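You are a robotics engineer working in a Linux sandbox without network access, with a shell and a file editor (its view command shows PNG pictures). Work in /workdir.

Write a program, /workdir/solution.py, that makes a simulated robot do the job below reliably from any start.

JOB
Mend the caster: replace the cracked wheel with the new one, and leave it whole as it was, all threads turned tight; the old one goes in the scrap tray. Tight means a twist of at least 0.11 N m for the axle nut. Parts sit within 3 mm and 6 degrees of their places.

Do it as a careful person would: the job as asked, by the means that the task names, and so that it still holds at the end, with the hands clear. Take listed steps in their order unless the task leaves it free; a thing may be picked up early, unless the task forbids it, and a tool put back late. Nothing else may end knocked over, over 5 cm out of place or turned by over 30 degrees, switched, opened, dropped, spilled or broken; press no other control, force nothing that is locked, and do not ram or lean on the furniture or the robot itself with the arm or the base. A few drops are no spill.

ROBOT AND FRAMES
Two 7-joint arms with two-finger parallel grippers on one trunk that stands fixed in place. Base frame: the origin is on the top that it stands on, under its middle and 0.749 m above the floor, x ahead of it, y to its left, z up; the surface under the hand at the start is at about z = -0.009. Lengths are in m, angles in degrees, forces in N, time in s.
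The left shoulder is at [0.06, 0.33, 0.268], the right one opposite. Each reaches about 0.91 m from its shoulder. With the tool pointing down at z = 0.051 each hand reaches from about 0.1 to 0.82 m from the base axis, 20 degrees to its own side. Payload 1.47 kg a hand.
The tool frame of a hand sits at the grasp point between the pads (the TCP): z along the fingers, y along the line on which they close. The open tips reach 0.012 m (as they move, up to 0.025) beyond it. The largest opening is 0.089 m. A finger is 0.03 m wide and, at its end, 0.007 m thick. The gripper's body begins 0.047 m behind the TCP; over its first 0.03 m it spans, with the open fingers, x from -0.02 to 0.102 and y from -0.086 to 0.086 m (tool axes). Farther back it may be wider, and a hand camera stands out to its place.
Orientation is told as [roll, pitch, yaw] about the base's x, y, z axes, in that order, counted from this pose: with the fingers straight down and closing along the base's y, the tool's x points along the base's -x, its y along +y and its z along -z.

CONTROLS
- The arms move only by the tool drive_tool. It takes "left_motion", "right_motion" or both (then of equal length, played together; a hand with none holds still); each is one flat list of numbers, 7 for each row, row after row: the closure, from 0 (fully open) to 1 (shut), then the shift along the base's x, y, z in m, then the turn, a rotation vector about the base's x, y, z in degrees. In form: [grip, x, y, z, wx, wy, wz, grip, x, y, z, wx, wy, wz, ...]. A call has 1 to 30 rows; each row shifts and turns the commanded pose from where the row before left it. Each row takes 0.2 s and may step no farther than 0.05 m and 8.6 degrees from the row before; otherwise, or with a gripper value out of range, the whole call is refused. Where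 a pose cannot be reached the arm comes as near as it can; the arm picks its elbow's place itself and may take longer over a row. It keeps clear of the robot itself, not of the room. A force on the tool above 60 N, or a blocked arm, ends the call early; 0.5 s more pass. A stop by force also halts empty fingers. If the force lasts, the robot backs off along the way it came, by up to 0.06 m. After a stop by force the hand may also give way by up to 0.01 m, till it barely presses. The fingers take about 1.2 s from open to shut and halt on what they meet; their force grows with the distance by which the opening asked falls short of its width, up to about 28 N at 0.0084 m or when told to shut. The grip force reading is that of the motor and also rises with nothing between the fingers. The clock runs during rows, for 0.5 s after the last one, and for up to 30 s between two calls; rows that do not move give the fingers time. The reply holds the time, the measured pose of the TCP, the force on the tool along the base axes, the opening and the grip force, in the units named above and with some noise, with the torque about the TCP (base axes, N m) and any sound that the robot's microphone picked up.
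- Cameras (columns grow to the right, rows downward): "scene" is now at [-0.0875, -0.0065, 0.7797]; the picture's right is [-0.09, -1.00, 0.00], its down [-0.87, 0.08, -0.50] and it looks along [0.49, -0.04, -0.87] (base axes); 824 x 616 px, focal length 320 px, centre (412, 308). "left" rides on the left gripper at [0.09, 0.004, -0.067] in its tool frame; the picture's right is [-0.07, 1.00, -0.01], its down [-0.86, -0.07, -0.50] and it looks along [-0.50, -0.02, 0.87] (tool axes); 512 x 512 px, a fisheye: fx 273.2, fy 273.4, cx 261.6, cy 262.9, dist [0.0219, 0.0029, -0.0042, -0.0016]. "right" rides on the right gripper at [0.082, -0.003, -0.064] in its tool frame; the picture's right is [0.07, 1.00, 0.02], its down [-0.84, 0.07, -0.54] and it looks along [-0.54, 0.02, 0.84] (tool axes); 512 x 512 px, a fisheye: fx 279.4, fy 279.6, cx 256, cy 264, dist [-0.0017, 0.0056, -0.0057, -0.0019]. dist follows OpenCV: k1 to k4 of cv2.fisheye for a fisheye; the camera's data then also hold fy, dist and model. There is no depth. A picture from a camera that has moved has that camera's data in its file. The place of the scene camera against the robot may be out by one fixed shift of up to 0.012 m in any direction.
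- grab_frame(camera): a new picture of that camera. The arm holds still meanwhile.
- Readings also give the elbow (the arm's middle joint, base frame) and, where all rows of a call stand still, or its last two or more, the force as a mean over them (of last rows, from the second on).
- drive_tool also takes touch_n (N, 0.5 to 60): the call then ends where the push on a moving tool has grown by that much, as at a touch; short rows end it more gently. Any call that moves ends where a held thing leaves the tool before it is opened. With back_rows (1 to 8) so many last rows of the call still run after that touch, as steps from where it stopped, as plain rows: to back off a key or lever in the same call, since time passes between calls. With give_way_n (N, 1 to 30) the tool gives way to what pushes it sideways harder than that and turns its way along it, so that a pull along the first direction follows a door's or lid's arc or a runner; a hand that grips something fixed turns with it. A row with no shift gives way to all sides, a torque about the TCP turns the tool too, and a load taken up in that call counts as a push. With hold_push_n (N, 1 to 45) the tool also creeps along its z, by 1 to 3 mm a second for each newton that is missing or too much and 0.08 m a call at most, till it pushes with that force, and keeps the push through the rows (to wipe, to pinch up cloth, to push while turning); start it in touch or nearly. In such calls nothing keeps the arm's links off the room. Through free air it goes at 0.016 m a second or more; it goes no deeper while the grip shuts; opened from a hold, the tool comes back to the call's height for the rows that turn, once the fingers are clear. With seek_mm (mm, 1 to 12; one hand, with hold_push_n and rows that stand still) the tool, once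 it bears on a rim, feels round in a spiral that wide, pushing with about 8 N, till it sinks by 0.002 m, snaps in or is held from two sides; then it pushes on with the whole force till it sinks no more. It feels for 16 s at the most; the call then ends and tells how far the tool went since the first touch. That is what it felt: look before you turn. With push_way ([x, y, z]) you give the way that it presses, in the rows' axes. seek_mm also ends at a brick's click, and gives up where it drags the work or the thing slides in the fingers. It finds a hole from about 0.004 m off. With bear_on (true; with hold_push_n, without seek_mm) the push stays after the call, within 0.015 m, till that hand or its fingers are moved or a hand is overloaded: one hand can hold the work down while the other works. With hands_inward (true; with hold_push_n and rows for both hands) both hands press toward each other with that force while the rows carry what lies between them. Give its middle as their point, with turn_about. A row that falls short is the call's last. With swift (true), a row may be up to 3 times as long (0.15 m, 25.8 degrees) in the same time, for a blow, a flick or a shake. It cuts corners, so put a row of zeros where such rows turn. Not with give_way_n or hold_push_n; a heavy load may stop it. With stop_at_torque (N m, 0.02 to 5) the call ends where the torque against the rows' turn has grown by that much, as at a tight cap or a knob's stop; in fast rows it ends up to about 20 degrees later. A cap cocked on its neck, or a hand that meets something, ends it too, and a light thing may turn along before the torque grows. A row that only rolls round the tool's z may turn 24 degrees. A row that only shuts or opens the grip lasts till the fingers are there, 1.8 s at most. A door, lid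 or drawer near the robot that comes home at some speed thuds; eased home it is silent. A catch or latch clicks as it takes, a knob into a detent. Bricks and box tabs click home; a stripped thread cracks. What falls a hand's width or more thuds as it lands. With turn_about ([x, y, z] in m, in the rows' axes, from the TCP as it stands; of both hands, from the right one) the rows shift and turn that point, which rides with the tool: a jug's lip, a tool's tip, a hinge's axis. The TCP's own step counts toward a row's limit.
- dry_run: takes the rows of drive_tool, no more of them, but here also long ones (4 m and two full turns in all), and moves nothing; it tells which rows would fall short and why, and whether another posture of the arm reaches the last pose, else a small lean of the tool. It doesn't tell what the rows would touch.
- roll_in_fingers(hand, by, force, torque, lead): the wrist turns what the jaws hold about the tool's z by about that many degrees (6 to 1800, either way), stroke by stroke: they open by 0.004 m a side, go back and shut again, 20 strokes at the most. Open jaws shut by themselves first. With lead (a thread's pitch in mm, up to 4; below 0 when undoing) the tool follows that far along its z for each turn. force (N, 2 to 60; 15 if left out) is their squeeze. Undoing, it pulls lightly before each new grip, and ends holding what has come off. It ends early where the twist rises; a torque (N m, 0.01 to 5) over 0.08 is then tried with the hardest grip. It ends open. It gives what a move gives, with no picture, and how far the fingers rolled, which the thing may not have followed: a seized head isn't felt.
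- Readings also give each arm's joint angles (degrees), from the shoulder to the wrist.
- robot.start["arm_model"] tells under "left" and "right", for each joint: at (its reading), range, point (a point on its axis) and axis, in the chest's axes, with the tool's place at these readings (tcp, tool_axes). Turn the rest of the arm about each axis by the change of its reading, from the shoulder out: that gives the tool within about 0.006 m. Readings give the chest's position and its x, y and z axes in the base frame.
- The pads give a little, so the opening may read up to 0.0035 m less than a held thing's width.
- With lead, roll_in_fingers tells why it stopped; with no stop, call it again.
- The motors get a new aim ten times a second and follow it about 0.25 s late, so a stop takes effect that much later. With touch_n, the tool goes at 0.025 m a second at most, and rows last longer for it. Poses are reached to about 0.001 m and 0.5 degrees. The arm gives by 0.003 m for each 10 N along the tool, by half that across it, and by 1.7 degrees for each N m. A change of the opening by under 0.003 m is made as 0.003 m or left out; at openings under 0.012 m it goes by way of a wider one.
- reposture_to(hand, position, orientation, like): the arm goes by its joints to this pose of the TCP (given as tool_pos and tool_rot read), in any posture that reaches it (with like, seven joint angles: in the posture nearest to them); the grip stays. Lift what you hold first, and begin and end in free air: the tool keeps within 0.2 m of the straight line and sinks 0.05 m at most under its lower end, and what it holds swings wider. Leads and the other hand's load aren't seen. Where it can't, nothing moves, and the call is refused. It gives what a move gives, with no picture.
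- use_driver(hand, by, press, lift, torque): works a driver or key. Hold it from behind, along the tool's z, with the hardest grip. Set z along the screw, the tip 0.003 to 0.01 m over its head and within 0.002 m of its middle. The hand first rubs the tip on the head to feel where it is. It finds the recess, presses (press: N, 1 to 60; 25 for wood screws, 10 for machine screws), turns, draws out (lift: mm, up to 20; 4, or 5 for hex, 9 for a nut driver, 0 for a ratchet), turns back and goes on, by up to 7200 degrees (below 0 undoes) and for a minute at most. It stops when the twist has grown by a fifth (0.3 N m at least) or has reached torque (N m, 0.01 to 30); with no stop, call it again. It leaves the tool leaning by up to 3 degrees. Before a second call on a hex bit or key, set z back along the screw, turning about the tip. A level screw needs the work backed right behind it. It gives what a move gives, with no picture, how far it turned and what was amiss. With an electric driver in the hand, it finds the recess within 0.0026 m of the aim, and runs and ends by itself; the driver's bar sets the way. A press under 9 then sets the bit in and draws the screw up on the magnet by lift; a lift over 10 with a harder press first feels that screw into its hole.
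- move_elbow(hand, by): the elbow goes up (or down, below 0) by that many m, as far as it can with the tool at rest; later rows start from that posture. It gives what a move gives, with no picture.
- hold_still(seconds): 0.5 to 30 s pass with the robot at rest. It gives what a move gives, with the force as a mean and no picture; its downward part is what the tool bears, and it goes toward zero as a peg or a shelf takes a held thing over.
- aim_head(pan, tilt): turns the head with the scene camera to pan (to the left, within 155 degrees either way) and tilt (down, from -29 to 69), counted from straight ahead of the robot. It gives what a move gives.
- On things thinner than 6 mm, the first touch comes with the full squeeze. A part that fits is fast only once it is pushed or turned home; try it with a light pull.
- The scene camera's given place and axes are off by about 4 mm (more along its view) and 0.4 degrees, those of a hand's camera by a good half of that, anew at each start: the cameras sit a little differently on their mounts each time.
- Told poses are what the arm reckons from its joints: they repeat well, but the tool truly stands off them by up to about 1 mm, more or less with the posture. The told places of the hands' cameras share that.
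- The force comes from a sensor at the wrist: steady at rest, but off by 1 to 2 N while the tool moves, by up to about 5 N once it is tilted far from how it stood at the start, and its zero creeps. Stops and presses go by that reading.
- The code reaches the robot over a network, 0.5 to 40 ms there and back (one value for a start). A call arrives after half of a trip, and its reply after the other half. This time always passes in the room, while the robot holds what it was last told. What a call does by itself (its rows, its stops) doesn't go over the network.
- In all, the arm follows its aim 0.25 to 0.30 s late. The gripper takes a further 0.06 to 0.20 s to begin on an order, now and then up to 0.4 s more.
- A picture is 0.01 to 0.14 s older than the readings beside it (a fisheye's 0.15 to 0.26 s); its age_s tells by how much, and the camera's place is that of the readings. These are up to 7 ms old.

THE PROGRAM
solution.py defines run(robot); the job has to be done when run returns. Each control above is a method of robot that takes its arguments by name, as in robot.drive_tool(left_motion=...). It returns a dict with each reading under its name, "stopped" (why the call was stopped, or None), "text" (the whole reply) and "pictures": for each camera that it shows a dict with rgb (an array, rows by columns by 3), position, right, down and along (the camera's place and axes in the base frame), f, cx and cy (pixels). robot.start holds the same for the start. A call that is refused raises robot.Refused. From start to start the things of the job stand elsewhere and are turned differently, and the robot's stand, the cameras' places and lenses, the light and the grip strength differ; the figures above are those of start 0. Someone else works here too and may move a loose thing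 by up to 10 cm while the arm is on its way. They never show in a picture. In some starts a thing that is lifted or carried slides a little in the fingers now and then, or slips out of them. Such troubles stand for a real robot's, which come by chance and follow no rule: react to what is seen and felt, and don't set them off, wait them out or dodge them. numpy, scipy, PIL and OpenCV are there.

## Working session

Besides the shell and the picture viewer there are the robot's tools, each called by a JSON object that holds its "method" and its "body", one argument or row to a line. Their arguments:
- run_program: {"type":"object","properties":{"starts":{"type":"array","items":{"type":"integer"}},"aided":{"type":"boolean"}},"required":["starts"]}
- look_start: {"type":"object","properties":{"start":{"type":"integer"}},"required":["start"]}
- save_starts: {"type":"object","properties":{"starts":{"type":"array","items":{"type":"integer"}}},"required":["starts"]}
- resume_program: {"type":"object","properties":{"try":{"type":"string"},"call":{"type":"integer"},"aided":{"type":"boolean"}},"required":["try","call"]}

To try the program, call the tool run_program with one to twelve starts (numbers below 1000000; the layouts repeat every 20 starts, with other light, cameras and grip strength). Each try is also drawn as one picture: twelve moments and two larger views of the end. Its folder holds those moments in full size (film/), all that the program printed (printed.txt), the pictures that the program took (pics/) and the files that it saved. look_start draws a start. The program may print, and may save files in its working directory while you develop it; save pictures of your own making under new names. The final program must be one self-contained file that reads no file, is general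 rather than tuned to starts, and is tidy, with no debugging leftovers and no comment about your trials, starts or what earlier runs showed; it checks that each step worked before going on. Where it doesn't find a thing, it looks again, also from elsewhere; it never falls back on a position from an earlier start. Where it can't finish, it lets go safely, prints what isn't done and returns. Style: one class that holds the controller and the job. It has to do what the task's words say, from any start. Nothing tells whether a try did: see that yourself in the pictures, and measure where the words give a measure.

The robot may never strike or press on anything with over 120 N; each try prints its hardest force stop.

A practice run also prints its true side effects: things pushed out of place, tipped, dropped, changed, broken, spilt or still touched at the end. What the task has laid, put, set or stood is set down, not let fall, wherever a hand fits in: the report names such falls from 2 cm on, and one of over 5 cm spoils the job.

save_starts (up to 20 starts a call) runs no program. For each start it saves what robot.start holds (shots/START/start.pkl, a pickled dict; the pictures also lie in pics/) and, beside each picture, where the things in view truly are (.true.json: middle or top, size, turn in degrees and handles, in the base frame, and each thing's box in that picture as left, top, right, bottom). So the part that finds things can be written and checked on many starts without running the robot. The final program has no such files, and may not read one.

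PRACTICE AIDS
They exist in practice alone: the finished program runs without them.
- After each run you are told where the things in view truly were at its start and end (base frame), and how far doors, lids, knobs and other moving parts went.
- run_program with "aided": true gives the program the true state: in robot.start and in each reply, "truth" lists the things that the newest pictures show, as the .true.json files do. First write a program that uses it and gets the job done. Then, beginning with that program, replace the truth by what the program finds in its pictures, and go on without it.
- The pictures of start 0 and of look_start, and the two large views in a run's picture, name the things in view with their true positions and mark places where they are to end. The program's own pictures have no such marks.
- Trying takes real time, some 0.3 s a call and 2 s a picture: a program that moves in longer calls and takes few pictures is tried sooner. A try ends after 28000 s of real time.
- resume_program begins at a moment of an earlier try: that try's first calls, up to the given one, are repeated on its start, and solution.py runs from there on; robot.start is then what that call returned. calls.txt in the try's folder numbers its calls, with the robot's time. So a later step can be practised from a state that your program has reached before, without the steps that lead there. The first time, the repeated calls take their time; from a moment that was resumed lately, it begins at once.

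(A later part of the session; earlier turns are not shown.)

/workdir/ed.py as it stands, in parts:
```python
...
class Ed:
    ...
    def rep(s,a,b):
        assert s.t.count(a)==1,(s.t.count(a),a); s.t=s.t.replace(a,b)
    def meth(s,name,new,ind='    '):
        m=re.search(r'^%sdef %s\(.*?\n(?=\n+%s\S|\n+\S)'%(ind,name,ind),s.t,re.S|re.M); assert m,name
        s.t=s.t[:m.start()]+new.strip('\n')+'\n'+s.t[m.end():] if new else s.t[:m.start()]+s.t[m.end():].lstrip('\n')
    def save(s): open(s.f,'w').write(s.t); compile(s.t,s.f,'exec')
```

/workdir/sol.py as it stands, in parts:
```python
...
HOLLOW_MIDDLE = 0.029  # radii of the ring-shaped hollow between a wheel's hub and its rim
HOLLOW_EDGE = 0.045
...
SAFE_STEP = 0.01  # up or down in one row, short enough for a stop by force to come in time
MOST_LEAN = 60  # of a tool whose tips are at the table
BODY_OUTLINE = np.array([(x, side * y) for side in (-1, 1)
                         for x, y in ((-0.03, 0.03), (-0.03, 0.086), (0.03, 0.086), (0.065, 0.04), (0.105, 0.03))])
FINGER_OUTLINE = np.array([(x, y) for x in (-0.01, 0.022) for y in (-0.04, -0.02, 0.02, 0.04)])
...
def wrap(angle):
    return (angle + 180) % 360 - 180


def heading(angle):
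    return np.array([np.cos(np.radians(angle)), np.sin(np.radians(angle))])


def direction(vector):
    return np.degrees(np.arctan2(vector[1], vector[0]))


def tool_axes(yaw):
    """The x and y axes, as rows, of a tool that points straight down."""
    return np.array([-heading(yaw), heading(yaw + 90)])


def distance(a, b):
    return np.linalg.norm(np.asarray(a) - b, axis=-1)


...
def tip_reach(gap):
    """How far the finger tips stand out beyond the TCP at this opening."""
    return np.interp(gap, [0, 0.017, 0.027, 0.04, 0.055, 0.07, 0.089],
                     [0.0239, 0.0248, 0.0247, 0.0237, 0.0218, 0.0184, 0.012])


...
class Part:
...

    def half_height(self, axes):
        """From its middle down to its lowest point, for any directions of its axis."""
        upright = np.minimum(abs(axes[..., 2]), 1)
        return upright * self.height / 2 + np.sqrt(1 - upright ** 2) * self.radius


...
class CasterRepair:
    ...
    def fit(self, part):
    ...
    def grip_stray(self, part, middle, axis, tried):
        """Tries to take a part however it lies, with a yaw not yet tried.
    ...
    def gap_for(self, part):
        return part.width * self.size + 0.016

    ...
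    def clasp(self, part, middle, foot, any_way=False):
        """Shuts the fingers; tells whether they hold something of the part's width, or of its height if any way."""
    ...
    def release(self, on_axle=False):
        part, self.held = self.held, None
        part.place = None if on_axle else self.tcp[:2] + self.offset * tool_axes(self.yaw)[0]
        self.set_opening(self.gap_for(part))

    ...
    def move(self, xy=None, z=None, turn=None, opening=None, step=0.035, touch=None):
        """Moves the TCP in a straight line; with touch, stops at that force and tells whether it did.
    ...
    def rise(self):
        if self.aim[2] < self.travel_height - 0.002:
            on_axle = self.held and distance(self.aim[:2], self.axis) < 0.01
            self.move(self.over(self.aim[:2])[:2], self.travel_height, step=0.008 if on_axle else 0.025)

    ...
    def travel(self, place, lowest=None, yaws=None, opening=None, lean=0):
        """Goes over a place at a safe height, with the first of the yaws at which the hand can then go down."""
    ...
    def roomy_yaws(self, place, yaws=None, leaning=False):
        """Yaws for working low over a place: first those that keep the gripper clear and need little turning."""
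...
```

```bash
cd /workdir && sed -n 420,860p sol.py
```

```text
        steps += [(f"fit the {part.name}", self.fit, part) for part in self.new_stack]
        steps += [("see that the cracked wheel still lies in the tray", self.scrap, self.old_wheel)]
        try:
            while steps:
                self.insist(*steps[0])
                steps.pop(0)
            print("The caster is mended and the cracked wheel lies in the scrap tray.")
        except (Trouble, self.robot.Refused) as trouble:
            print(f"Stopped, because {trouble}. Not done: {'; '.join(step[0] for step in steps)}.")
        self.withdraw()

    def insist(self, title, step, part):
        """Does a step; after a mishap, sorts that out and does the step again."""
        mishap = None
        for _ in range(ATTEMPTS):
            try:
                if mishap:
                    print(f"Trying again to {title}: {mishap}.")
                if mishap and part:
                    self.recover(part, mishap)
                return step(part) if part else step()
            except (Trouble, self.robot.Refused) as trouble:
                if isinstance(mishap, Lost) and isinstance(trouble, Lost):
                    break
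                mishap = trouble
        raise mishap

    def recover(self, part, mishap):
        """Leaves the hand empty, and the part either on the axle or upright on the table and within reach."""
        too_far = isinstance(mishap, OutOfReach) and not self.held and self.hand == self.worker
        if isinstance(mishap, OutOfReach):
            self.straighten()
        if self.held:
            self.set_down(self.free_spot(part), self.table)
        if part.place is None:
            return
        if isinstance(mishap, Lost) and distance(part.place, self.axis) < 0.1:
            self.bare_wheel()
        if too_far and reach_margin(OTHER[self.worker], [part.place]) > -0.01:
            self.take_up_station(OTHER[self.worker])
            self.pass_back(part, self.worker)
        elif distance(part.place, self.axis) < 0.08 and self.grip_on_axle(part):
            self.release(on_axle=True)
        elif not (part is self.new_wheel and self.trace_new_wheel()):
            self.retrieve(part, misplaced=isinstance(mishap, NotSeen))

    def survey(self):
        self.take_up_station(self.hand)
        found = {}
        for pan, tilt in ((0, 64), (30, 60), (-30, 60), (0, 45)):
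            self.reply = self.robot.aim_head(pan=pan, tilt=tilt)
            picture = self.scene()
            for finder in (find_caster, find_new_wheel, find_tray):
                if found.get(finder) is None:
                    found[finder] = finder(picture, self.table)
            if all(place is not None for place in found.values()):
                break
            self.fold(self.hand, 80, 0.36)
        else:
            raise Trouble("the caster, the new wheel or the tray is not to be seen")
        self.axis, self.new_wheel.place, self.tray = found.values()
        self.clutter = find_clutter(picture, self.table)
        self.map_tall_things()
        places = list(found.values())
        if reach_margin(self.worker, places) < min(0.02, reach_margin(OTHER[self.worker], places) - 0.03):
            self.worker = OTHER[self.worker]
            self.take_up_station(self.worker)
        self.fold(self.hand, -20, 0.36)
        self.work_yaw = self.azimuth(self.axis) + 180

    def measure_caster(self):
        """Feels the height of the table and of the cap, and finds the line of the axle by sight and by grip."""
        self.travel(self.free_spot(self.cap), self.table + 0.02, opening=0)
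        self.move(z=self.table + 0.05)
        self.table = self.feel_height(self.table - 0.025)
        seen_from_afar = self.axis.copy()
        self.sight_axis()
        self.set_opening(0)
        self.move(self.axis, self.table + CAP_TOP + 0.036)
        size = (self.feel_height(self.table + CAP_TOP - 0.012) - self.table) / CAP_TOP
        if abs(size - 1) > 0.09:
            raise Trouble("the top of the cap was not felt")
        self.size = size
        if not self.grip_on_axle(self.cap, 90):
            raise Trouble("the cap is not where it was seen")
        self.release(on_axle=True)
        self.scene_error += seen_from_afar - self.axis
        self.new_wheel.place -= seen_from_afar - self.axis

    def take_off(self, part):
        if part.place is not None:
            return
        if not any(self.grip_on_axle(part, turn) for turn in (0, 90, 45)):
            part.place = self.axis.copy()
            raise Trouble(f"the {part.name} was not felt at its seat")
        self.pull_off(part)
        self.park(part)

    def scrap(self, wheel):
        if wheel.place is None:
            self.pull_off(wheel)
        elif self.lies_in_tray(wheel):
            return
        else:
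            self.pick_up(wheel)
        tray = self.look_for(find_tray)
        if tray is None:
            raise Trouble("the scrap tray is not to be seen")
        self.tray = tray
        self.set_down(tray, self.table + TRAY_FLOOR)
        if not self.lies_in_tray(wheel):
            raise Trouble(f"the tray is not seen round the {wheel.name}")

    def fit(self, part):
        for lower in self.new_stack[:self.new_stack.index(part)]:
            if lower.place is not None:
                self.insist(f"fit the {lower.name}", self.fit, lower)
        if part.place is not None:
            self.pick_up(part)
            self.slip_on(part)
        if part is self.nut:
            self.tighten()
        elif self.held:
            self.release(on_axle=True)
        if not self.is_home(part):
            self.pull_off(part)
            raise Trouble(f"the {part.name} did not go home")

    def let_go(self):
        """Sets down whatever is still held on what lies under it."""
        if self.held:
            self.move(z=self.table + self.hang - 0.005, step=0.003, touch=4)
            self.release()

    def withdraw(self):
        for step in (self.let_go, self.draw_back):
            try:
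                step()
            except (Trouble, self.robot.Refused) as trouble:
                print(f"While taking the hand away: {trouble}.")

    # ------------------------------------------------------------------ work on the axle

    def level(self, height):
        """The z of a nominal height on the caster."""
        return self.table + height * self.size

    def grip_on_axle(self, part, turn=0):
        """Takes hold of the part at its seat. The cap draws the hand to the axle's middle, which tells its line."""
        self.travel(self.axis, self.level(part.seat), [self.work_yaw + turn * SIDE[self.hand]], self.gap_for(part))
        if not self.grip(part, self.axis, self.level(part.seat)):
            return False
        if part is self.cap:
            across = tool_axes(self.yaw)[1]
            self.axis = self.axis + across * (across @ (self.tcp[:2] - self.axis))
        return True

    def pull_off(self, part):
        if not self.held and not self.grip_on_axle(part):
            raise Trouble(f"the {part.name} was not felt on the axle")
        if part is self.nut:
            self.unscrew()
        self.move(z=self.aim[2] + 0.016, step=0.003)
        self.move(z=self.travel_height, step=0.008)

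    def unscrew(self):
        self.held = None
        for _ in range(6):
            self.reply = self.robot.roll_in_fingers(hand=self.hand, by=-1800, lead=-NUT_PITCH_MM, force=28, torque=0.6)
            self.aim = self.tcp
            if "come off" in self.stop:
                self.held, self.opening = self.nut, 0
                return
            self.opening = self.gap
            if self.aim[2] - self.hang > self.level(AXLE_TOP) - 0.004:
                break
        raise Trouble("the nut did not come off")

    def tighten(self):
        if not self.held and not self.grip_on_axle(self.nut):
            raise Trouble("the nut was not felt on the axle")
        self.held = self.nut.place = None
        for _ in range(5):
            self.reply = self.robot.roll_in_fingers(hand=self.hand, by=1800, lead=NUT_PITCH_MM, force=25,
                                                    torque=NUT_TORQUE)
            self.aim, self.opening = self.tcp, self.gap
            if "torque asked for" in self.stop:
                return
        raise Trouble("the nut did not get tight")

    def slip_on(self, part):
        """Lowers the held part over the axle as far as it goes by itself, feeling for the way wherever it catches."""
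        in_line = self.axis - self.offset * tool_axes(self.work_yaw)[0]
        seated = self.level(part.seat) + self.hang
        self.travel(in_line, seated, [self.work_yaw])
        self.move(z=self.level(AXLE_TOP) + self.hang + 0.007, step=0.005, touch=4)
        self.settle(in_line)
        for seek in (2, 2, 4, 2, None):
            self.move(z=seated - 0.004, step=0.002, touch=4)
            if self.tcp[2] < seated + part.slack:
                break
            if seek is None:
                raise Trouble(f"the {part.name} would not go onto the axle")
            self.drive([self.row()] * 6, hold_push_n=5, seek_mm=seek)
            self.aim = self.tcp
        if part is self.new_wheel:
            self.move(z=self.aim[2] + 0.001)
            self.move(in_line, turn=0)
            self.settle(in_line)
            self.move(z=seated - 0.004, step=0.001, touch=3)

    def coax_bearing(self, turn):
        """Centres the wheel and eases it round under the bearing, which sinks into its pocket as the two line up."""
        if not self.grip_on_axle(self.new_wheel, turn):
            return
        share = np.linspace(0, 1, 31)
        path = (0.0014 * np.sin(np.pi * share) * heading(1620 * share)).T
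        self.held = None  # the wheel stays on the axle, whatever happens
        try:
            self.drive([self.row((*shift, 0)) for shift in np.diff(path, axis=0)], touch_n=25)
        finally:
            self.set_opening(self.gap_for(self.new_wheel))
            self.aim = self.tcp

    def proud(self, part):
        """How far the top of a part on the axle stands above where it belongs, as the finger tips feel it."""
        top = self.level(part.seat + part.height)
        opening = 0 if part is self.cap else max(0.0132, part.width - 0.01) * self.size
        self.move(z=max(self.aim[2], top + part.slack + 0.005 + tip_reach(opening)), step=0.01)
        self.move(self.axis, turn=0, opening=opening)
        self.set_opening(opening)
        return self.feel_height(top - 0.004) - top

    def is_home(self, part):
        """Tells whether a part sits fully on its seat, after helping it there if need be."""
        if part is self.cap:
            return self.snap_cap()
        for turn in (90, 0, 90, 0) if part is self.bearing else ():
            if self.proud(part) < SEAT_TOLERANCE:
                return True
            self.coax_bearing(turn)
        for force in () if part is self.nut else (20, 42):
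            if self.proud(part) < SEAT_TOLERANCE:
                return True
            self.press(force)
        return self.proud(part) < SEAT_TOLERANCE

    def snap_cap(self):
        self.proud(self.cap)
        for force in (20, 32, 45):
            if "snap" in self.press(force):
                break
        return self.proud(self.cap) < SEAT_TOLERANCE

    # ------------------------------------------------------------------ work on the table

    def park(self, part):
        self.set_down(self.free_spot(part), self.table)
        seen, _ = self.close_look(part)
        if part is not self.cap:
            self.camera_errors[self.hand].append(self.camera_error + tool_axes(self.yaw) @ (seen - part.place))

    def set_down(self, place, floor):
        """Lowers the held part till it rests, and lets go. A touch that comes early has to come twice to count."""
        rests = floor + self.hang
        self.travel(place, rests)
        self.move(z=rests + 0.05)
        for _ in range(2):
            touched = (self.move(z=rests + 0.008, step=0.005, touch=3)
                       or self.move(z=rests - 0.008, step=0.001, touch=2.5))
            if self.tcp[2] < rests + 0.003:
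                break
        if not touched or self.tcp[2] > rests + 0.015:
            self.clutter |= distance(map_grid(MAP_CELL), place) < 0.02
            raise Trouble(f"the place for the {self.held.name} is not free")
        self.release()

    def pick_up(self, part):
        yaw = self.go_over(part)
        self.move(part.place, self.table + part.height + 0.037, wrap(yaw - self.yaw))
        if not self.grip(part, part.place, self.table):
            raise Trouble(f"the fingers missed the {part.name}")
        self.rise()

    def go_over(self, part):
        """Brings the open hand close over a part on the table; gives the yaw to take it with."""
        for _ in range(3):
            self.travel(part.place, self.table + part.grip + 0.024, opening=self.gap_for(part))
            seen, yaw = self.close_look(part)
            moved = distance(seen, part.place)
            if moved > (0.002 if part is self.cap else 0.001):
                part.place = seen
            if moved < 0.005:
                return yaw
        raise Trouble(f"the {part.name} does not stay where it is seen")

    def free_spot(self, part, *more_hands):
        """The spot within reach and nearest to the axle that has room for the part and for the hand."""
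        grid = map_grid(MAP_CELL)
        room = room_map(self.clutter_now())
        margins = [room - max(part.radius + 0.02, part.width / 2 + 0.045), 5 * (room - part.radius - 0.005),
                   self.head_room - 0.125, distance(grid, self.axis) - 0.17, distance(grid, 0) - 0.18]
        margins += [np.interp(distance(grid, SHOULDER[hand]), [0, 0.28, 0.62, 0.69, 1], [-0.28, 0, 0, -0.015, -1])
                    for hand in (self.hand, *more_hands)]
        margins += [distance(grid, other.place) - part.radius - other.radius - 0.04
                    for other in self.parts if other is not part and other.place is not None]
        return peak(20 * np.minimum(margins, 0).sum(0) - distance(grid, self.axis), grid)[0]

    # ------------------------------------------------------------------ parts that have fallen or been moved

    def trace_new_wheel(self):
        """Tells whether the scene camera shows the new wheel somewhere else than before."""
        seen = self.look_for(find_new_wheel)
        if seen is None or distance(seen, self.new_wheel.place) < 0.025:
            return False
        self.new_wheel.place = seen
        return True

    def retrieve(self, part, misplaced):
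        """Finds a part, however it lies, and sees to it that it stands upright with room for the hand.

        A misplaced part, one that a close look failed to make out, is not left at its old place in any case.
        """
        expected, tried = None, []
        for _ in range(10):
            middle, axis = self.search(part)
            if expected is not None and part.hollow and abs(axis[2]) < 0.5:
                axis *= np.sign(axis @ expected)
            moved = distance(middle[:2], part.place) > 0.01
            part.place = middle[:2]
            standing = axis[2] > 0.98 and self.lift_of(part, middle, UP) < 0.005 + 0.22 * part.radius
            roomy = read_map(room_map(self.clutter), part.place) > 0.04 and distance(part.place, self.axis) > 0.14
            if standing and (expected is not None or (moved or not misplaced) and (roomy or part.is_wheel)):
                return
            if distance(part.place, self.axis) < HOLLOW_EDGE and self.guard.place is None:
                self.bare_wheel()
                continue
            tried = [] if moved else tried
            slant = self.grip_stray(part, middle, axis, tried)
            if self.held and part is self.guard and abs(slant) > 140:
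                return self.turn_over(part)
            if self.held:
                expected, tried = self.stand_up(part, slant), []
        raise Lost(f"the {part.name} could not be stood up again")

    def bare_wheel(self):
        """Takes off the guard and what sits on it, which hide the wheel's hollow and bar the way into it."""
        for part in self.small_parts[:-1]:
            self.insist(f"take off the {part.name}", self.take_off, part)

    def stray_approach(self, part, middle, axis, tried):
        """The yaws, the lean, the point to aim at and the shift along the tool's x with which to take a stray part.

        The pads go across its level diameter; into the hollow of a wheel only the corners of leaning fingers fit.
        """
        for wheel in (self.old_wheel, self.new_wheel) if part.radius < 0.02 else ():
            hub = self.axis if wheel.place is None else wheel.place
            if distance(middle, hub) < HOLLOW_EDGE:
                outward = direction(middle - hub)
                yaws = [outward] if wheel.place is None else [outward, outward + 180]
                return yaws, 45, hub + HOLLOW_MIDDLE * self.size * heading(outward), 0.012
        tilt, toward = np.degrees(np.arccos(np.clip(axis[2], -1, 1))), direction(axis)
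        flat = abs(tilt - 90) > (82 if part.is_wheel else 60)
        yaws = self.roomy_yaws(middle, np.arange(0, 360, 15) if flat else toward + np.array([0, 180]))
        if not flat and part.hollow:
            yaws = [toward + 180, toward]
        yaws = [yaw for yaw in yaws if all(abs(wrap((yaw - other) * (1 + flat))) > 40 for other in tried)]
        if part.is_wheel:
            return yaws, None, middle, 0
        return yaws, -15 * (part is self.cap and tilt > 150), middle, 0.008 * (part is not self.guard and tilt > 30)

    def grip_stray(self, part, middle, axis, tried):
        """Tries to take a part however it lies, with a yaw not yet tried.

        Gives the angle by which the part's axis leans toward the -x of the tool, which is left upright.
        """
        yaws, lean, target, off_centre = self.stray_approach(part, middle[:2], axis, tried)
        self.travel(target, middle[2] + 0.02, yaws, self.gap_for(part) - 0.007 * (lean == 45), lean or 0)
        tried.append(self.yaw)
        slant = np.degrees(np.arctan2(axis[:2] @ heading(self.yaw), axis[2]))
        half_height, depth = part.half_height(axis) * self.size, 0.008
        if part.is_wheel:
            lean, depth = np.clip(slant, -30, 45), 0
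        self.lean(lean)
        self.move(target + (off_centre - 0.025 * heading(lean)[1]) * tool_axes(self.yaw)[0])
        self.move(z=middle[2] - depth + tip_reach(part.width), step=0.003, touch=3)
        self.move(z=self.aim[2] + 0.0003 + tip_reach(part.width) - tip_reach(self.opening))
        if self.aim[2] - tip_reach(part.width) - 0.004 * (lean == 45) < middle[2] + half_height:
            self.clasp(part, middle[:2], middle[2] - half_height, lean == 45)
        if self.held and self.move(z=self.aim[2] + 0.015, step=0.002, touch=10):
            self.release()
        self.rise()
        self.lean(-lean)
        return slant - lean

    def stand_up(self, part, slant):
        """Sets the held part down with the tool leaning so as to right it; gives the way that its axis then points."""
        needed = (15 - slant) % (360 if part.hollow else 180) - 15
        lean = min(needed, MOST_LEAN) if 35 < needed < (200 if part.hollow else 125) else 0
        spot = self.free_spot(part)
        self.travel(spot, self.table + 0.02, self.roomy_yaws(spot, leaning=lean > 0), lean=lean)
        self.move(z=self.table + 0.06 + self.hang)
        self.lean(lean)
        self.move(z=self.table + 0.01, step=0.002, touch=2.5)
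        self.release()
        self.move(z=self.table + 0.1, step=0.01)
        self.lean(-lean)
        upward, sideways = heading(slant + lean)
        return np.array([*sideways * heading(self.yaw), upward])

    # ------------------------------------------------------------------ help from the other arm

    def turn_over(self, part):
        """Passes the held part to the other hand, fingers facing fingers, and has that one set it down."""
        giver, taker = self.hand, OTHER[self.hand]
        self.draw_back()
        for hand, outward in ((giver, 0), (taker, 120), (taker, 0)):
            self.fold(hand, outward, 0.4)
        for hand, side in SIDE.items():
            self.reply = self.robot.reposture_to(hand=hand, position=[0.36, 0.06 * side, 0.43],
                                                 orientation=[-90 * side, 135 * side, 0])
        apart = self.hang + self.usual_hang(part) - part.height * self.size
        way = self.tcp + [0, SIDE[taker] * apart, 0] - self.reply[f"{taker}_tool_pos"]
        self.shift_other_hand(0, way)
        self.shift_other_hand(1, np.zeros(3))
        if abs(self.reply[f"{taker}_finger_gap"] - self.gap) < 0.003:
            self.hand, self.hang = taker, self.usual_hang(part)
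        self.shift_other_hand(0, np.array([0, -0.15 * SIDE[self.hand], 0]))
        self.fold(OTHER[self.hand], 0, 0.4)
        self.fold_both()
        self.pass_back(part, giver)

    def shift_other_hand(self, closure, way):
        count = int(np.ceil(np.linalg.norm(way) / 0.006))
        rows = [[closure, 0, 0, 0, 0, 0, 0]] + [[closure, *way / count, 0, 0, 0] for _ in range(count)]
        self.reply = self.robot.drive_tool(**{f"{OTHER[self.hand]}_motion": floats(rows)})

    def pass_back(self, part, worker):
        """Puts a part where both arms reach it, and leaves the job to the given one."""
        try:
            self.insist(f"bring the {part.name} within reach", self.bring_within_reach, part)
```

```bash
cd /workdir && sed -n 860,1280p sol.py
```

```text
            self.insist(f"bring the {part.name} within reach", self.bring_within_reach, part)
        finally:
            self.let_go()
            self.take_up_station(worker)

    def bring_within_reach(self, part):
        if not self.held:
            self.pick_up(part)
        self.set_down(self.free_spot(part, OTHER[self.hand]), self.table)

    # ------------------------------------------------------------------ looking

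    def scene(self):
        picture = self.robot.grab_frame(camera="scene")["pictures"]["scene"]
        return dict(picture, position=np.array(picture["position"]) - [*self.scene_error, 0])

    @property
    def camera_error(self):
        errors = self.camera_errors[self.hand]
        return np.median(errors, axis=0) if errors else np.zeros(2)

    def hand_picture(self):
        self.reply = self.robot.hold_still(seconds=0.5)
        picture = self.robot.grab_frame(camera=self.hand)["pictures"][self.hand]
        return dict(picture, position=np.array(picture["position"]) - [*self.camera_error @ tool_axes(self.yaw), 0])

    def clutter_now(self):
        """What stood on the table at the start and what has come since; the largest patch, the arm, is left out."""
        clutter = find_clutter(self.scene(), self.table)
        labels, _ = ndimage.label(clutter)
        return self.clutter | clutter & (labels != np.argmax(np.bincount(labels[clutter])))

    def map_tall_things(self):
        """Takes every large patch that is neither table nor a thing of the job for something tall."""
        grid = map_grid(MAP_CELL)
        patches = ndimage.binary_closing(np.pad(self.clutter, 3, "edge"), iterations=3)[3:-3, 3:-3]
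        for place, radius in ((self.tray, 0.11), (self.axis, 0.075), (self.new_wheel.place, 0.07)):
            patches &= distance(grid, place) > radius
        self.head_room = np.maximum(room_map(room_map(~patches) > 0.065) - 0.075, 0)

    def sight_axis(self):
        """Looks at the guard with the hand at two yaws, which tells the axle from the camera's own error."""
        equations, sightings = [], []
        for yaw in (self.work_yaw, self.work_yaw + 90 * SIDE[self.hand]):
            self.travel(self.axis, self.level(CAP_TOP), [yaw], 0.05)
            cell = 0.0004
            grid = square_grid(self.axis, 0.07, cell)
            colours, seen = plan_view(self.hand_picture(), grid, self.level(self.guard.seat + self.guard.height))
            radii = self.guard.radius / cell * np.arange(0.9, 1.11, 0.02)
            redness = ring_mean(red(*channels(colours)), 0.016 / cell, 0.025 / cell)
            place, score = peak(np.max(list(circle_fits(colours, seen, radii)), 0) * ramp(redness, 0.2, 0.5), grid)
            if score < 0.35:
                self.survey()
                raise Trouble("the guard was not seen from above")
            equations.append(np.hstack([np.eye(2), tool_axes(self.yaw).T]))
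            sightings.append(place)
        solution = np.linalg.solve(np.vstack(equations), np.hstack(sightings))
        self.axis = solution[:2]
        self.camera_errors[self.hand] = [self.camera_error + solution[2:]]

    def match(self, picture, part, centre, reach, cell):
        """The best place for the part within reach of the centre, and how well it fits there, from 0 to 1."""
        grid = square_grid(centre, reach + 1.1 * part.radius, cell)
        fits = []
        for height, radii in sorted(part.circles.items()):
            colours, seen = plan_view(picture, grid, self.table + height * self.size)
            fits += circle_fits(colours, seen, np.array(radii) * self.size / cell)
        score = np.exp(np.log(np.maximum(fits, 0.05)).mean(0)) * (distance(grid, centre) < reach)
        score *= part.colour(*channels(ring_mean(colours, 0.0055 / cell, 0.8 * part.radius / cell)))
        for other in self.parts:
            if other is not part and other.place is not None:
                score *= distance(grid, other.place) > 0.015
        return peak(score, grid)

    def close_look(self, part):
        """The place of the part under the hand, and the nearest yaw that lays the pads on a nut's flats."""
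        self.move(z=self.table + part.height + part.radius + 0.055)
        picture = self.hand_picture()
        place, score = self.match(picture, part, self.aim[:2], 0.03, 0.0008 if part.is_wheel else 0.0004)
        if score < (0.4 if part.is_wheel or part is self.cap else 0.6):
            raise NotSeen(f"the {part.name} does not stand where it was")
        if part is not self.nut:
            return place, self.yaw
        grid = square_grid(place, 0.012, 0.0004)
        slopes = gradients(plan_view(picture, grid, self.table + part.height * self.size)[0])
        slopes = slopes[abs(distance(grid, place) - 0.0087) < 0.0015]
        flat = np.angle((abs(slopes) ** 2 * np.exp(6j * np.angle(slopes))).sum(), deg=True) / 6
        return place, self.yaw + wrap(6 * (flat - 90 - self.yaw)) / 6

    def search(self, part):
        """The middle and the axis of a loose part, looked for all over the table from its last place outward."""
        grid = map_grid(MAP_CELL)
        stands = grid[(self.head_room > 0.12) & (abs(distance(grid, SHOULDER[self.hand]) - 0.49) < 0.2)
                      & (distance(grid, 0) > 0.19) & (distance(grid, SHOULDER[OTHER[self.hand]]) > 0.21)]
        unseen = np.vstack([part.place, grid[self.head_room > 0.02]])
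        while len(unseen):
            centre = nearest(unseen, part.place)
            unseen = unseen[distance(unseen, centre) > 0.17]
            try:
                for reach in (0.14, 0.02):
                    pictures = self.stereo_pair(nearest(stands, centre), centre)
                    middle, axis = self.find_pose(part, pictures, centre, reach)
                    centre = middle[:2]
                return middle, axis
            except (NotSeen, OutOfReach):
                continue
        raise Lost(f"the {part.name} is nowhere to be seen")

    def stereo_pair(self, stand, target):
        """Two hand pictures side by side, which look toward the target rather than away from it."""
        sideways = [self.azimuth(stand) - 90, self.azimuth(stand) + 90]
        self.travel(stand, yaws=sorted(sideways, key=lambda yaw: heading(yaw) @ (stand - target) > 0.03),
                    opening=FULL_GAP)
        first = self.hand_picture()
        self.travel(stand + 0.09 * unit(SHOULDER[self.hand] - stand), yaws=[self.yaw])
        return first, self.hand_picture()

    def find_pose(self, part, pictures, centre, reach):
        """The middle and the axis with which a part best fits the pictures, within reach of the centre."""
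        room = room_map(self.clutter)
        taken = [other.place for other in self.parts if other is not part and other.place is not None]

        def likelihood(middles, axes):
            """Small parts are easily mistaken, so one counts for more where it rests squarely on the bare table."""
            lift = self.lift_of(part, middles, axes)
            if part.radius > 0.02:
                return 0.8 * (lift > -0.008)
            askew = axes[:, 2] * distance(axes[:, :2], 0)
            at_rest = np.exp(-(lift / 0.007) ** 2 - (askew / 0.25) ** 2) * (read_map(room, middles[:, :2]) > 0)
            vacant = np.all([distance(middles[:, :2], place) > 0.014 for place in (self.axis, *taken)], 0)
            vacant &= read_map(self.head_room, middles[:, :2]) > 0.01
            return (0.72 + 0.28 * at_rest) * (lift > -0.008) * vacant

        random, count = np.random.default_rng(0), int(1.2e6 * reach)
        axes = unit(random.normal(size=(count, 3)) * random.choice([(1, 1, 0), (1, 1, 1), (1, 1, 50)], count))
        heights = self.table + part.half_height(axes) * self.size + 0.075 * random.random(count) ** 4
        middles = np.column_stack([centre + random.uniform(-reach, reach, (count, 2)), heights])
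        judges = [pose_judge(picture, part, self.size) for picture in pictures]
        middle, axis, score = best_pose(judges, likelihood, middles, axes, pictures[0]["position"])
        if score < (0.52 if part.colour is grey and not part.is_wheel else 0.42):
            raise NotSeen(f"the {part.name} is not to be seen here")
        pose = middle[None], axis[None]
        middle = middle - UP * min(self.lift_of(part, middle, axis), 0)
        upside_down = part.hollow and sum(judge(*pose, part.hollow) - 0.7 * judge(*pose) for judge in judges)[0] > 0
        return middle, axis * np.sign(axis[2]) * (-1 if upside_down else 1)

    def lift_of(self, part, middle, axis):
        """How far above the table the part's lowest point is in this pose."""
        return middle[..., 2] - part.half_height(axis) * self.size - self.table

    def lies_in_tray(self, wheel):
        self.travel(wheel.place, self.table + 0.12, opening=self.gap_for(wheel))
        wheel.place, _ = self.close_look(wheel)
        grid = square_grid(wheel.place, 0.08, 0.002)
        colours, _ = plan_view(self.hand_picture(), grid, self.table + TRAY_RIM)
        around = colours[abs(distance(grid, wheel.place) - 0.07) < 0.004]
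        return distance(wheel.place, self.tray) < 0.125 and yellow(*channels(around)).mean() > 0.5

    def look_for(self, finder):
        """What a finder makes of the scene; the arm is taken out of the view if need be."""
        place = finder(self.scene(), self.table)
        if place is None:
            self.travel(SHOULDER[self.hand] + [0.36, 0])
            place = finder(self.scene(), self.table)
        return place

    # ------------------------------------------------------------------ the hand

    def gap_for(self, part):
        return part.width * self.size + 0.016

    def usual_hang(self, part):
        return part.grip * self.size + tip_reach(part.width * self.size)

    def set_opening(self, opening):
        self.opening = opening
        self.drive([self.row()])

    def grip(self, part, middle, foot):
        """Lowers the open fingers round an upright part and shuts them; tells whether they hold it."""
        z = foot + self.usual_hang(part)
        self.move(z=min(self.aim[2], foot + part.height * self.size + tip_reach(self.opening) + 0.012))
        self.move(z=z, step=0.003, touch=3)
        return self.tcp[2] < z + 0.003 and self.clasp(part, middle, foot)

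    def clasp(self, part, middle, foot, any_way=False):
        """Shuts the fingers; tells whether they hold something of the part's width, or of its height if any way."""
        self.set_opening(0)
        least = part.height if any_way else part.width
        if not least * self.size - 0.003 < self.gap < part.width * self.size + 0.003:
            self.set_opening(self.gap_for(part))
            return False
        self.held, self.hang, self.held_gap = part, self.tcp[2] - foot, min(self.gap, part.width * self.size)
        self.offset = tool_axes(self.yaw)[0] @ (middle - self.tcp[:2])
        return True

    def release(self, on_axle=False):
        part, self.held = self.held, None
        part.place = None if on_axle else self.tcp[:2] + self.offset * tool_axes(self.yaw)[0]
        self.set_opening(self.gap_for(part))

    def feel_height(self, lowest):
        """Lowers the finger tips till they touch, and gives the z at which they do."""
        reach = tip_reach(self.opening)
        if not self.move(z=lowest + reach, step=0.0012, touch=2.5):
            raise Trouble("the finger tips met nothing where they should")
        return self.tcp[2] - reach

    def press(self, force):
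        """Presses down with the finger tips and lifts them off again; gives the robot's report of the press."""
        self.drive([self.row()] * 6, hold_push_n=force)
        report = self.reply["text"]
        self.drive([self.row((0, 0, 0.001 + 0.0001 * force))] * 3)
        self.aim = self.tcp
        return report

    # ------------------------------------------------------------------ the arm

    @property
    def tcp(self):
        return np.array(self.reply[f"{self.hand}_tool_pos"])

    @property
    def yaw(self):
        return self.reply[f"{self.hand}_tool_rot"][2]

    @property
    def gap(self):
        return self.reply[f"{self.hand}_finger_gap"]

    @property
    def stop(self):
        return self.reply.get("stopped") or ""

    @property
    def travel_height(self):
        return max(self.table + 0.172, self.level(AXLE_TOP) + 0.015 + (self.hang if self.held else 0))

    def azimuth(self, place):
        return direction(place[:2] - SHOULDER[self.hand])

    def row(self, shift=(0, 0, 0), turn=(0, 0, 0)):
        return [np.clip(1 - self.opening / FULL_GAP, 0, 1), *shift, *turn]

    def drive(self, rows, **options):
        """Plays rows with the working hand; tells whether a touch ended them."""
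        self.reply = self.robot.drive_tool(**{f"{self.hand}_motion": floats(rows)}, **options)
        touched = "as much as was asked" in self.stop
        if "out of reach" in self.reply["text"]:
            fault = OutOfReach(f"the {self.hand} arm fell short")
        else:
            fault = self.stop and Trouble(f"a move was cut short ({self.stop})")
        if fault and not touched and "seek_mm" not in options:
            self.reply = self.robot.hold_still(seconds=1)
            self.aim = self.tcp
            self.check_hold()
            raise fault
        self.check_hold()
        return touched

    def check_hold(self):
        part = self.held
        if part and self.gap < self.held_gap - 0.005:
            self.held, part.place = None, self.tcp[:2]
            self.set_opening(self.gap_for(part))
            self.aim = self.tcp
            raise Trouble(f"the {part.name} slipped out of the fingers")

    def move(self, xy=None, z=None, turn=None, opening=None, step=0.035, touch=None):
        """Moves the TCP in a straight line; with touch, stops at that force and tells whether it did.

        With a turn about the vertical, even of zero, a tool that has come to lean is set upright as well.
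        """
        target = np.array([*(self.aim[:2] if xy is None else xy), self.aim[2] if z is None else z])
        shift, turns = target - self.aim, np.zeros(3)
        if turn is not None:
            roll, pitch, yaw = self.reply[f"{self.hand}_tool_rot"]
            lean = roll * heading(yaw) + pitch * heading(yaw + 90)
            turns = np.array([*-lean * (np.linalg.norm(lean) > 0.45), turn])
        if opening is not None:
            self.opening = opening
        count = int(np.ceil(max(distance(shift, 0) / step, abs(shift[2]) / SAFE_STEP, distance(turns, 0) / 8, 1)))
        for done in range(0, count, 30):
            rows = [self.row(shift / count, turns / count)] * min(30, count - done)
            if self.drive(rows, **({"touch_n": touch} if touch else {})):
                self.aim = np.array([*target[:2], self.tcp[2]])
                return True
        self.aim = target + (0.3 * (self.tcp - target) if xy is None else 0)
        return False

    def settle(self, xy):
        """Brings the TCP closely over a point. The arm leaves out tiny steps, so each one rides on a short lift."""
        for lift in (0.002, -0.002) * 3:
            error = self.tcp[:2] - xy
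            if np.linalg.norm(error) < 0.0004:
                return
            self.aim[:2] = xy + 0.6 * error
            self.move(xy, self.aim[2] + lift)

    def over(self, place):
        """The point at travel height over a place, or as near to that as the stretched arm comes."""
        z, outward = self.travel_height, place - SHOULDER[self.hand]
        limit = 0.07 + np.sqrt(0.649 ** 2 - (z - 0.021) ** 2)
        return np.array([*SHOULDER[self.hand] + outward * min(1, limit / np.linalg.norm(outward)), z])

    def rise(self):
        if self.aim[2] < self.travel_height - 0.002:
            on_axle = self.held and distance(self.aim[:2], self.axis) < 0.01
            self.move(self.over(self.aim[:2])[:2], self.travel_height, step=0.008 if on_axle else 0.025)

    def lean(self, angle):
        """Tips the tool about the line of its pads; above zero, with its upper end toward its -x."""
        count = int(np.ceil(abs(angle) / 8))
        if count:
            self.drive([self.row(turn=(*tool_axes(self.yaw)[1] * angle / count, 0))] * count)

    def travel(self, place, lowest=None, yaws=None, opening=None, lean=0):
        """Goes over a place at a safe height, with the first of the yaws at which the hand can then go down."""
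        self.rise()
        if distance(place, SHOULDER[self.hand]) < FULL_REACH:
            yaws = yaws or self.roomy_yaws(place)
            legs = self.plan(place, lowest, yaws, lean)
            if legs is None:
                self.straighten()
                legs = self.plan(place, lowest, yaws, lean)
            for stop, turn in legs or ():
                self.move(stop[:2], stop[2], turn, opening, step=0.025 if self.held else 0.035)
            if legs:
                return
        raise OutOfReach(f"the {self.hand} arm does not reach {np.round(place, 2)}")

    def plan(self, place, lowest, yaws, lean):
        """Stops and turns that lead over a place, such that the hand can then lean and sink to the lowest z."""
        start, end = self.aim, self.over(place)
        swing = wrap(self.azimuth(place) - self.azimuth(start))
        wrist = self.reply[f"{self.hand}_joint angles"][6] * SIDE[self.hand]
        for yaw in yaws:
            turn = wrap(wrist + yaw - self.yaw - swing) - wrist + swing
            if abs(turn) > 390:
                continue
            tip = (*lean * heading(yaw + 90), 0)
            descent = [] if lowest is None else [self.row([*place, lowest + 0.02] - end, tip), self.row((0, 0, -0.02))]
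            for stops, turns in (([end], [turn]), ([start, end], [turn, 0]), ([end, end], [0, turn])):
                rows = [self.row(leg, (0, 0, angle)) for leg, angle in zip(np.diff([start, *stops], axis=0), turns)]
                verdict = self.robot.dry_run(**{f"{self.hand}_motion": floats(rows + descent)})["text"]
                if "every row is in reach" in verdict:
                    return list(zip(stops, turns))
        return None

    def roomy_yaws(self, place, yaws=None, leaning=False):
        """Yaws for working low over a place: first those that keep the gripper clear and need little turning."""
        obstacles = self.clutter.copy()
        for part in self.parts:
            if part.place is not None and distance(part.place, place) > 0.02:
                obstacles |= distance(map_grid(MAP_CELL), part.place) < part.radius + 0.005
        room = np.clip(room_map(obstacles) - room_map(~obstacles), -0.015, 0.01)
        outlines = (LEANING_OUTLINE, LEANING_OUTLINE) if leaning else (BODY_OUTLINE, FINGER_OUTLINE)

        def cost(yaw):
            high, low = (place + outline @ tool_axes(yaw) for outline in outlines)
            near_tall = np.maximum(0.03 - read_map(self.head_room, high), 0).sum()
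            near_axle = np.maximum(0.075 - distance(high, self.axis), 0).sum()
            return near_tall + 3 * near_axle - 0.2 * read_map(room, low).sum() + abs(wrap(yaw - self.yaw)) * 1e-5
        return sorted(self.yaw + np.arange(0, 360, 15) if yaws is None else yaws, key=cost)

    def straighten(self):
        """Gives the arm its elbow-up posture back, if there is a way; it drifts out of that as it works."""
        self.rise()
        for radius, outward in ((0.42, -50), (0.5, -10), (0.42, 30)):
            self.move(SHOULDER[self.hand] + radius * heading(self.azimuth(self.aim)), 0.4, turn=0)
            try:
                self.fold(self.hand, outward, 0.36)
                break
            except Trouble:
                continue
        self.move(SHOULDER[self.hand] + 0.36 * heading(-50 * SIDE[self.hand]))
        self.move(z=self.travel_height)

    def fold(self, hand, outward, radius):
        """Holds an arm up, elbow high, turned by so many degrees to its own side."""
        azimuth, z = SIDE[hand] * outward, 0.45
        for reach in radius + np.array([0, 0.02, -0.02, 0.04]):
            try:
                self.reply = self.robot.reposture_to(
                    hand=hand, position=floats([*SHOULDER[hand] + reach * heading(azimuth), z]),
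                    orientation=floats([0, 0, wrap(azimuth + 180)]),
                    like=floats(upright_joints(hand, azimuth, reach, z)))
            except self.robot.Refused:
                continue
            self.aim = self.tcp
            return
        raise Trouble(f"the {hand} arm finds no way to its upright posture")

    def draw_back(self):
        """Takes the hand up and in toward its shoulder, well clear of the work."""
        if self.aim[2] < 0.22 and self.head_room is not None:
            self.travel(SHOULDER[self.hand] + 0.34 * heading(-45 * SIDE[self.hand]))
        self.move(SHOULDER[self.hand] + 0.34 * heading(self.azimuth(self.aim)), 0.43)

    def fold_both(self):
        """Turns the other arm to the back and holds the working arm ready."""
        for outward in (120, 172):
            self.fold(OTHER[self.hand], outward, 0.48)
        self.fold(self.hand, -20, 0.36)

    def take_up_station(self, hand):
        """Makes this arm the working arm."""
        for self.hand in (OTHER[hand], hand):
            self.aim, self.opening = self.tcp, self.gap
            self.draw_back()
        self.fold_both()


def run(robot):
    CasterRepair(robot).run()
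```

```bash
cd /workdir && cp sol.py sol_v9a.py && cat ed.py && cat > /tmp/e.py <<'EOF'
from ed import *
e=Ed()
e.rep('''MOST_LEAN = 60  # of a tool whose tips are at the table
''','''MOST_LEAN = 60  # of a tool whose tips are at the table
CORNER_LEAN = 45  # puts the corners of the fingers foremost
''')
e.meth('stray_approach','')
e.meth('grip_stray','''    def grip_stray(self, part, middle, axis, tried):
        """Tries to take a part across its level diameter, with a yaw not yet tried; gives its slant in the hand."""
        for wheel in (self.old_wheel, self.new_wheel):
            hub = self.axis if wheel.place is None else wheel.place
            if part.is_small and distance(middle[:2], hub) < HOLLOW_EDGE:
                return self.grip_in_hollow(part, middle, axis, hub)
        tilt, toward = np.degrees(np.arccos(np.clip(axis[2], -1, 1))), direction(axis)
        flat = abs(tilt - 90) > (82 if part.is_wheel else 60)
        yaws = self.roomy_yaws(middle[:2], np.arange(0, 360, 15) if flat else toward + np.array([0, 180]))
        if not flat and part.hollow:
            yaws = [toward + 180, toward]
        yaws = [yaw for yaw in yaws if all(abs(wrap((yaw - other) * (1 + flat))) > 40 for other in tried)]
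        self.travel(middle[:2], middle[2] + 0.02, yaws, self.gap_for(part))
        tried.append(self.yaw)
        if part.is_wheel:
            lean, off_centre = np.clip(self.slant(axis), -30, 45), 0
        else:
            lean = -15 if part is self.cap and tilt > 150 else 0
            off_centre = 0.008 if part is not self.guard and tilt > 30 else 0
        return self.pinch(part, middle, axis, middle[:2] + off_centre * tool_axes(self.yaw)[0], lean)

    def grip_in_hollow(self, part, middle, axis, hub):
        """Tries to take a part out of a wheel's hollow, into which only the corners of leaning fingers fit."""
        outward = direction(middle[:2] - hub)
        yaws = [outward] if hub is self.axis else [outward, outward + 180]
        target = hub + HOLLOW_MIDDLE * self.size * heading(outward)
        self.travel(target, middle[2] + 0.02, yaws, self.gap_for(part) - 0.007, CORNER_LEAN)
        return self.pinch(part, middle, axis, target + 0.012 * tool_axes(self.yaw)[0], CORNER_LEAN, by_corners=True)

    def pinch(self, part, middle, axis, target, lean, by_corners=False):
        """Goes down at the target with the tool leaning, grips, rises and rights the tool; gives the part's slant."""
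        slant, half_height = self.slant(axis), part.half_height(axis) * self.size
        depth = 0 if part.is_wheel else 0.008
        self.lean(lean)
        self.move(target - 0.025 * heading(lean)[1] * tool_axes(self.yaw)[0])
        self.move(z=middle[2] - depth + tip_reach(part.width), step=0.003, touch=3)
        self.move(z=self.aim[2] + 0.0003 + tip_reach(part.width) - tip_reach(self.opening))
        if self.aim[2] - tip_reach(part.width) - 0.004 * by_corners < middle[2] + half_height:
            self.clasp(part, middle[:2], middle[2] - half_height, any_way=by_corners)
        if self.held and self.move(z=self.aim[2] + 0.015, step=0.002, touch=10):
            self.release()
        self.rise()
        self.lean(-lean)
        return slant - lean

    def slant(self, axis):
        """The angle by which a part's axis leans toward the -x of the upright tool."""
        return direction([axis[2], axis[:2] @ heading(self.yaw)])
''')
e.rep('''    def half_height(self, axes):''','''    @property
    def is_small(self):
        return self.radius < 0.02

    def half_height(self, axes):''')
e.rep('''            if part.radius > 0.02:
                return 0.8''','''            if not part.is_small:
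                return 0.8''')
e.save()
EOF
PYTHONPATH=. python3 /tmp/e.py; sed -i 's/small_parts/upper_parts/g' sol.py; awk 'length>120{print FILENAME": "FNR}' sol.py; python3 -m pyflakes sol.py 2>&1 | head; python3 -c "import sol"; diff sol_v9a.py sol.py | head -150
```

```text
import re
class Ed:
    def __init__(s,f='sol.py'): s.f=f; s.t=open(f).read()
    def rep(s,a,b):
        assert s.t.count(a)==1,(s.t.count(a),a); s.t=s.t.replace(a,b)
    def meth(s,name,new,ind='    '):
        m=re.search(r'^%sdef %s\(.*?\n(?=\n+%s\S|\n+\S)'%(ind,name,ind),s.t,re.S|re.M); assert m,name
        s.t=s.t[:m.start()]+new.strip('\n')+'\n'+s.t[m.end():] if new else s.t[:m.start()]+s.t[m.end():].lstrip('\n')
    def save(s): open(s.f,'w').write(s.t); compile(s.t,s.f,'exec')
python3.13: No module named pyflakes
32a33
> CORNER_LEAN = 45  # puts the corners of the fingers foremost
193a195,198
>     @property
>     def is_small(self):
>         return self.radius < 0.02
> 
409,411c414,416
<         *self.small_parts, self.old_wheel, self.new_wheel = self.parts
<         self.cap, self.nut, _, _, self.guard, self.bearing = self.small_parts
<         self.new_stack = [self.new_wheel, *self.small_parts[::-1]]
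---
>         *self.upper_parts, self.old_wheel, self.new_wheel = self.parts
>         self.cap, self.nut, _, _, self.guard, self.bearing = self.upper_parts
>         self.new_stack = [self.new_wheel, *self.upper_parts[::-1]]
418c423
<         steps += [(f"take off the {part.name}", self.take_off, part) for part in self.small_parts]
---
>         steps += [(f"take off the {part.name}", self.take_off, part) for part in self.upper_parts]
767c772
<         for part in self.small_parts[:-1]:
---
>         for part in self.upper_parts[:-1]:
770,775c775,777
<     def stray_approach(self, part, middle, axis, tried):
<         """The yaws, the lean, the point to aim at and the shift along the tool's x with which to take a stray part.
< 
<         The pads go across its level diameter; into the hollow of a wheel only the corners of leaning fingers fit.
<         """
<         for wheel in (self.old_wheel, self.new_wheel) if part.radius < 0.02 else ():
---
>     def grip_stray(self, part, middle, axis, tried):
>         """Tries to take a part across its level diameter, with a yaw not yet tried; gives its slant in the hand."""
>         for wheel in (self.old_wheel, self.new_wheel):
777,780c779,780
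<             if distance(middle, hub) < HOLLOW_EDGE:
<                 outward = direction(middle - hub)
<                 yaws = [outward] if wheel.place is None else [outward, outward + 180]
<                 return yaws, 45, hub + HOLLOW_MIDDLE * self.size * heading(outward), 0.012
---
>             if part.is_small and distance(middle[:2], hub) < HOLLOW_EDGE:
>                 return self.grip_in_hollow(part, middle, axis, hub)
783c783
<         yaws = self.roomy_yaws(middle, np.arange(0, 360, 15) if flat else toward + np.array([0, 180]))
---
>         yaws = self.roomy_yaws(middle[:2], np.arange(0, 360, 15) if flat else toward + np.array([0, 180]))
787,797c787
<         if part.is_wheel:
<             return yaws, None, middle, 0
<         return yaws, -15 * (part is self.cap and tilt > 150), middle, 0.008 * (part is not self.guard and tilt > 30)
< 
<     def grip_stray(self, part, middle, axis, tried):
<         """Tries to take a part however it lies, with a yaw not yet tried.
< 
<         Gives the angle by which the part's axis leans toward the -x of the tool, which is left upright.
<         """
<         yaws, lean, target, off_centre = self.stray_approach(part, middle[:2], axis, tried)
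<         self.travel(target, middle[2] + 0.02, yaws, self.gap_for(part) - 0.007 * (lean == 45), lean or 0)
---
>         self.travel(middle[:2], middle[2] + 0.02, yaws, self.gap_for(part))
799,800d788
<         slant = np.degrees(np.arctan2(axis[:2] @ heading(self.yaw), axis[2]))
<         half_height, depth = part.half_height(axis) * self.size, 0.008
802c790,807
<             lean, depth = np.clip(slant, -30, 45), 0
---
>             lean, off_centre = np.clip(self.slant(axis), -30, 45), 0
>         else:
>             lean = -15 if part is self.cap and tilt > 150 else 0
>             off_centre = 0.008 if part is not self.guard and tilt > 30 else 0
>         return self.pinch(part, middle, axis, middle[:2] + off_centre * tool_axes(self.yaw)[0], lean)
> 
>     def grip_in_hollow(self, part, middle, axis, hub):
>         """Tries to take a part out of a wheel's hollow, into which only the corners of leaning fingers fit."""
>         outward = direction(middle[:2] - hub)
>         yaws = [outward] if hub is self.axis else [outward, outward + 180]
>         target = hub + HOLLOW_MIDDLE * self.size * heading(outward)
>         self.travel(target, middle[2] + 0.02, yaws, self.gap_for(part) - 0.007, CORNER_LEAN)
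>         return self.pinch(part, middle, axis, target + 0.012 * tool_axes(self.yaw)[0], CORNER_LEAN, by_corners=True)
> 
>     def pinch(self, part, middle, axis, target, lean, by_corners=False):
>         """Goes down at the target with the tool leaning, grips, rises and rights the tool; gives the part's slant."""
>         slant, half_height = self.slant(axis), part.half_height(axis) * self.size
>         depth = 0 if part.is_wheel else 0.008
804c809
<         self.move(target + (off_centre - 0.025 * heading(lean)[1]) * tool_axes(self.yaw)[0])
---
>         self.move(target - 0.025 * heading(lean)[1] * tool_axes(self.yaw)[0])
807,808c812,813
<         if self.aim[2] - tip_reach(part.width) - 0.004 * (lean == 45) < middle[2] + half_height:
<             self.clasp(part, middle[:2], middle[2] - half_height, lean == 45)
---
>         if self.aim[2] - tip_reach(part.width) - 0.004 * by_corners < middle[2] + half_height:
>             self.clasp(part, middle[:2], middle[2] - half_height, any_way=by_corners)
814a820,823
>     def slant(self, axis):
>         """The angle by which a part's axis leans toward the -x of the upright tool."""
>         return direction([axis[2], axis[:2] @ heading(self.yaw)])
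> 
985c994
<             if part.radius > 0.02:
---
>             if not part.is_small:
```

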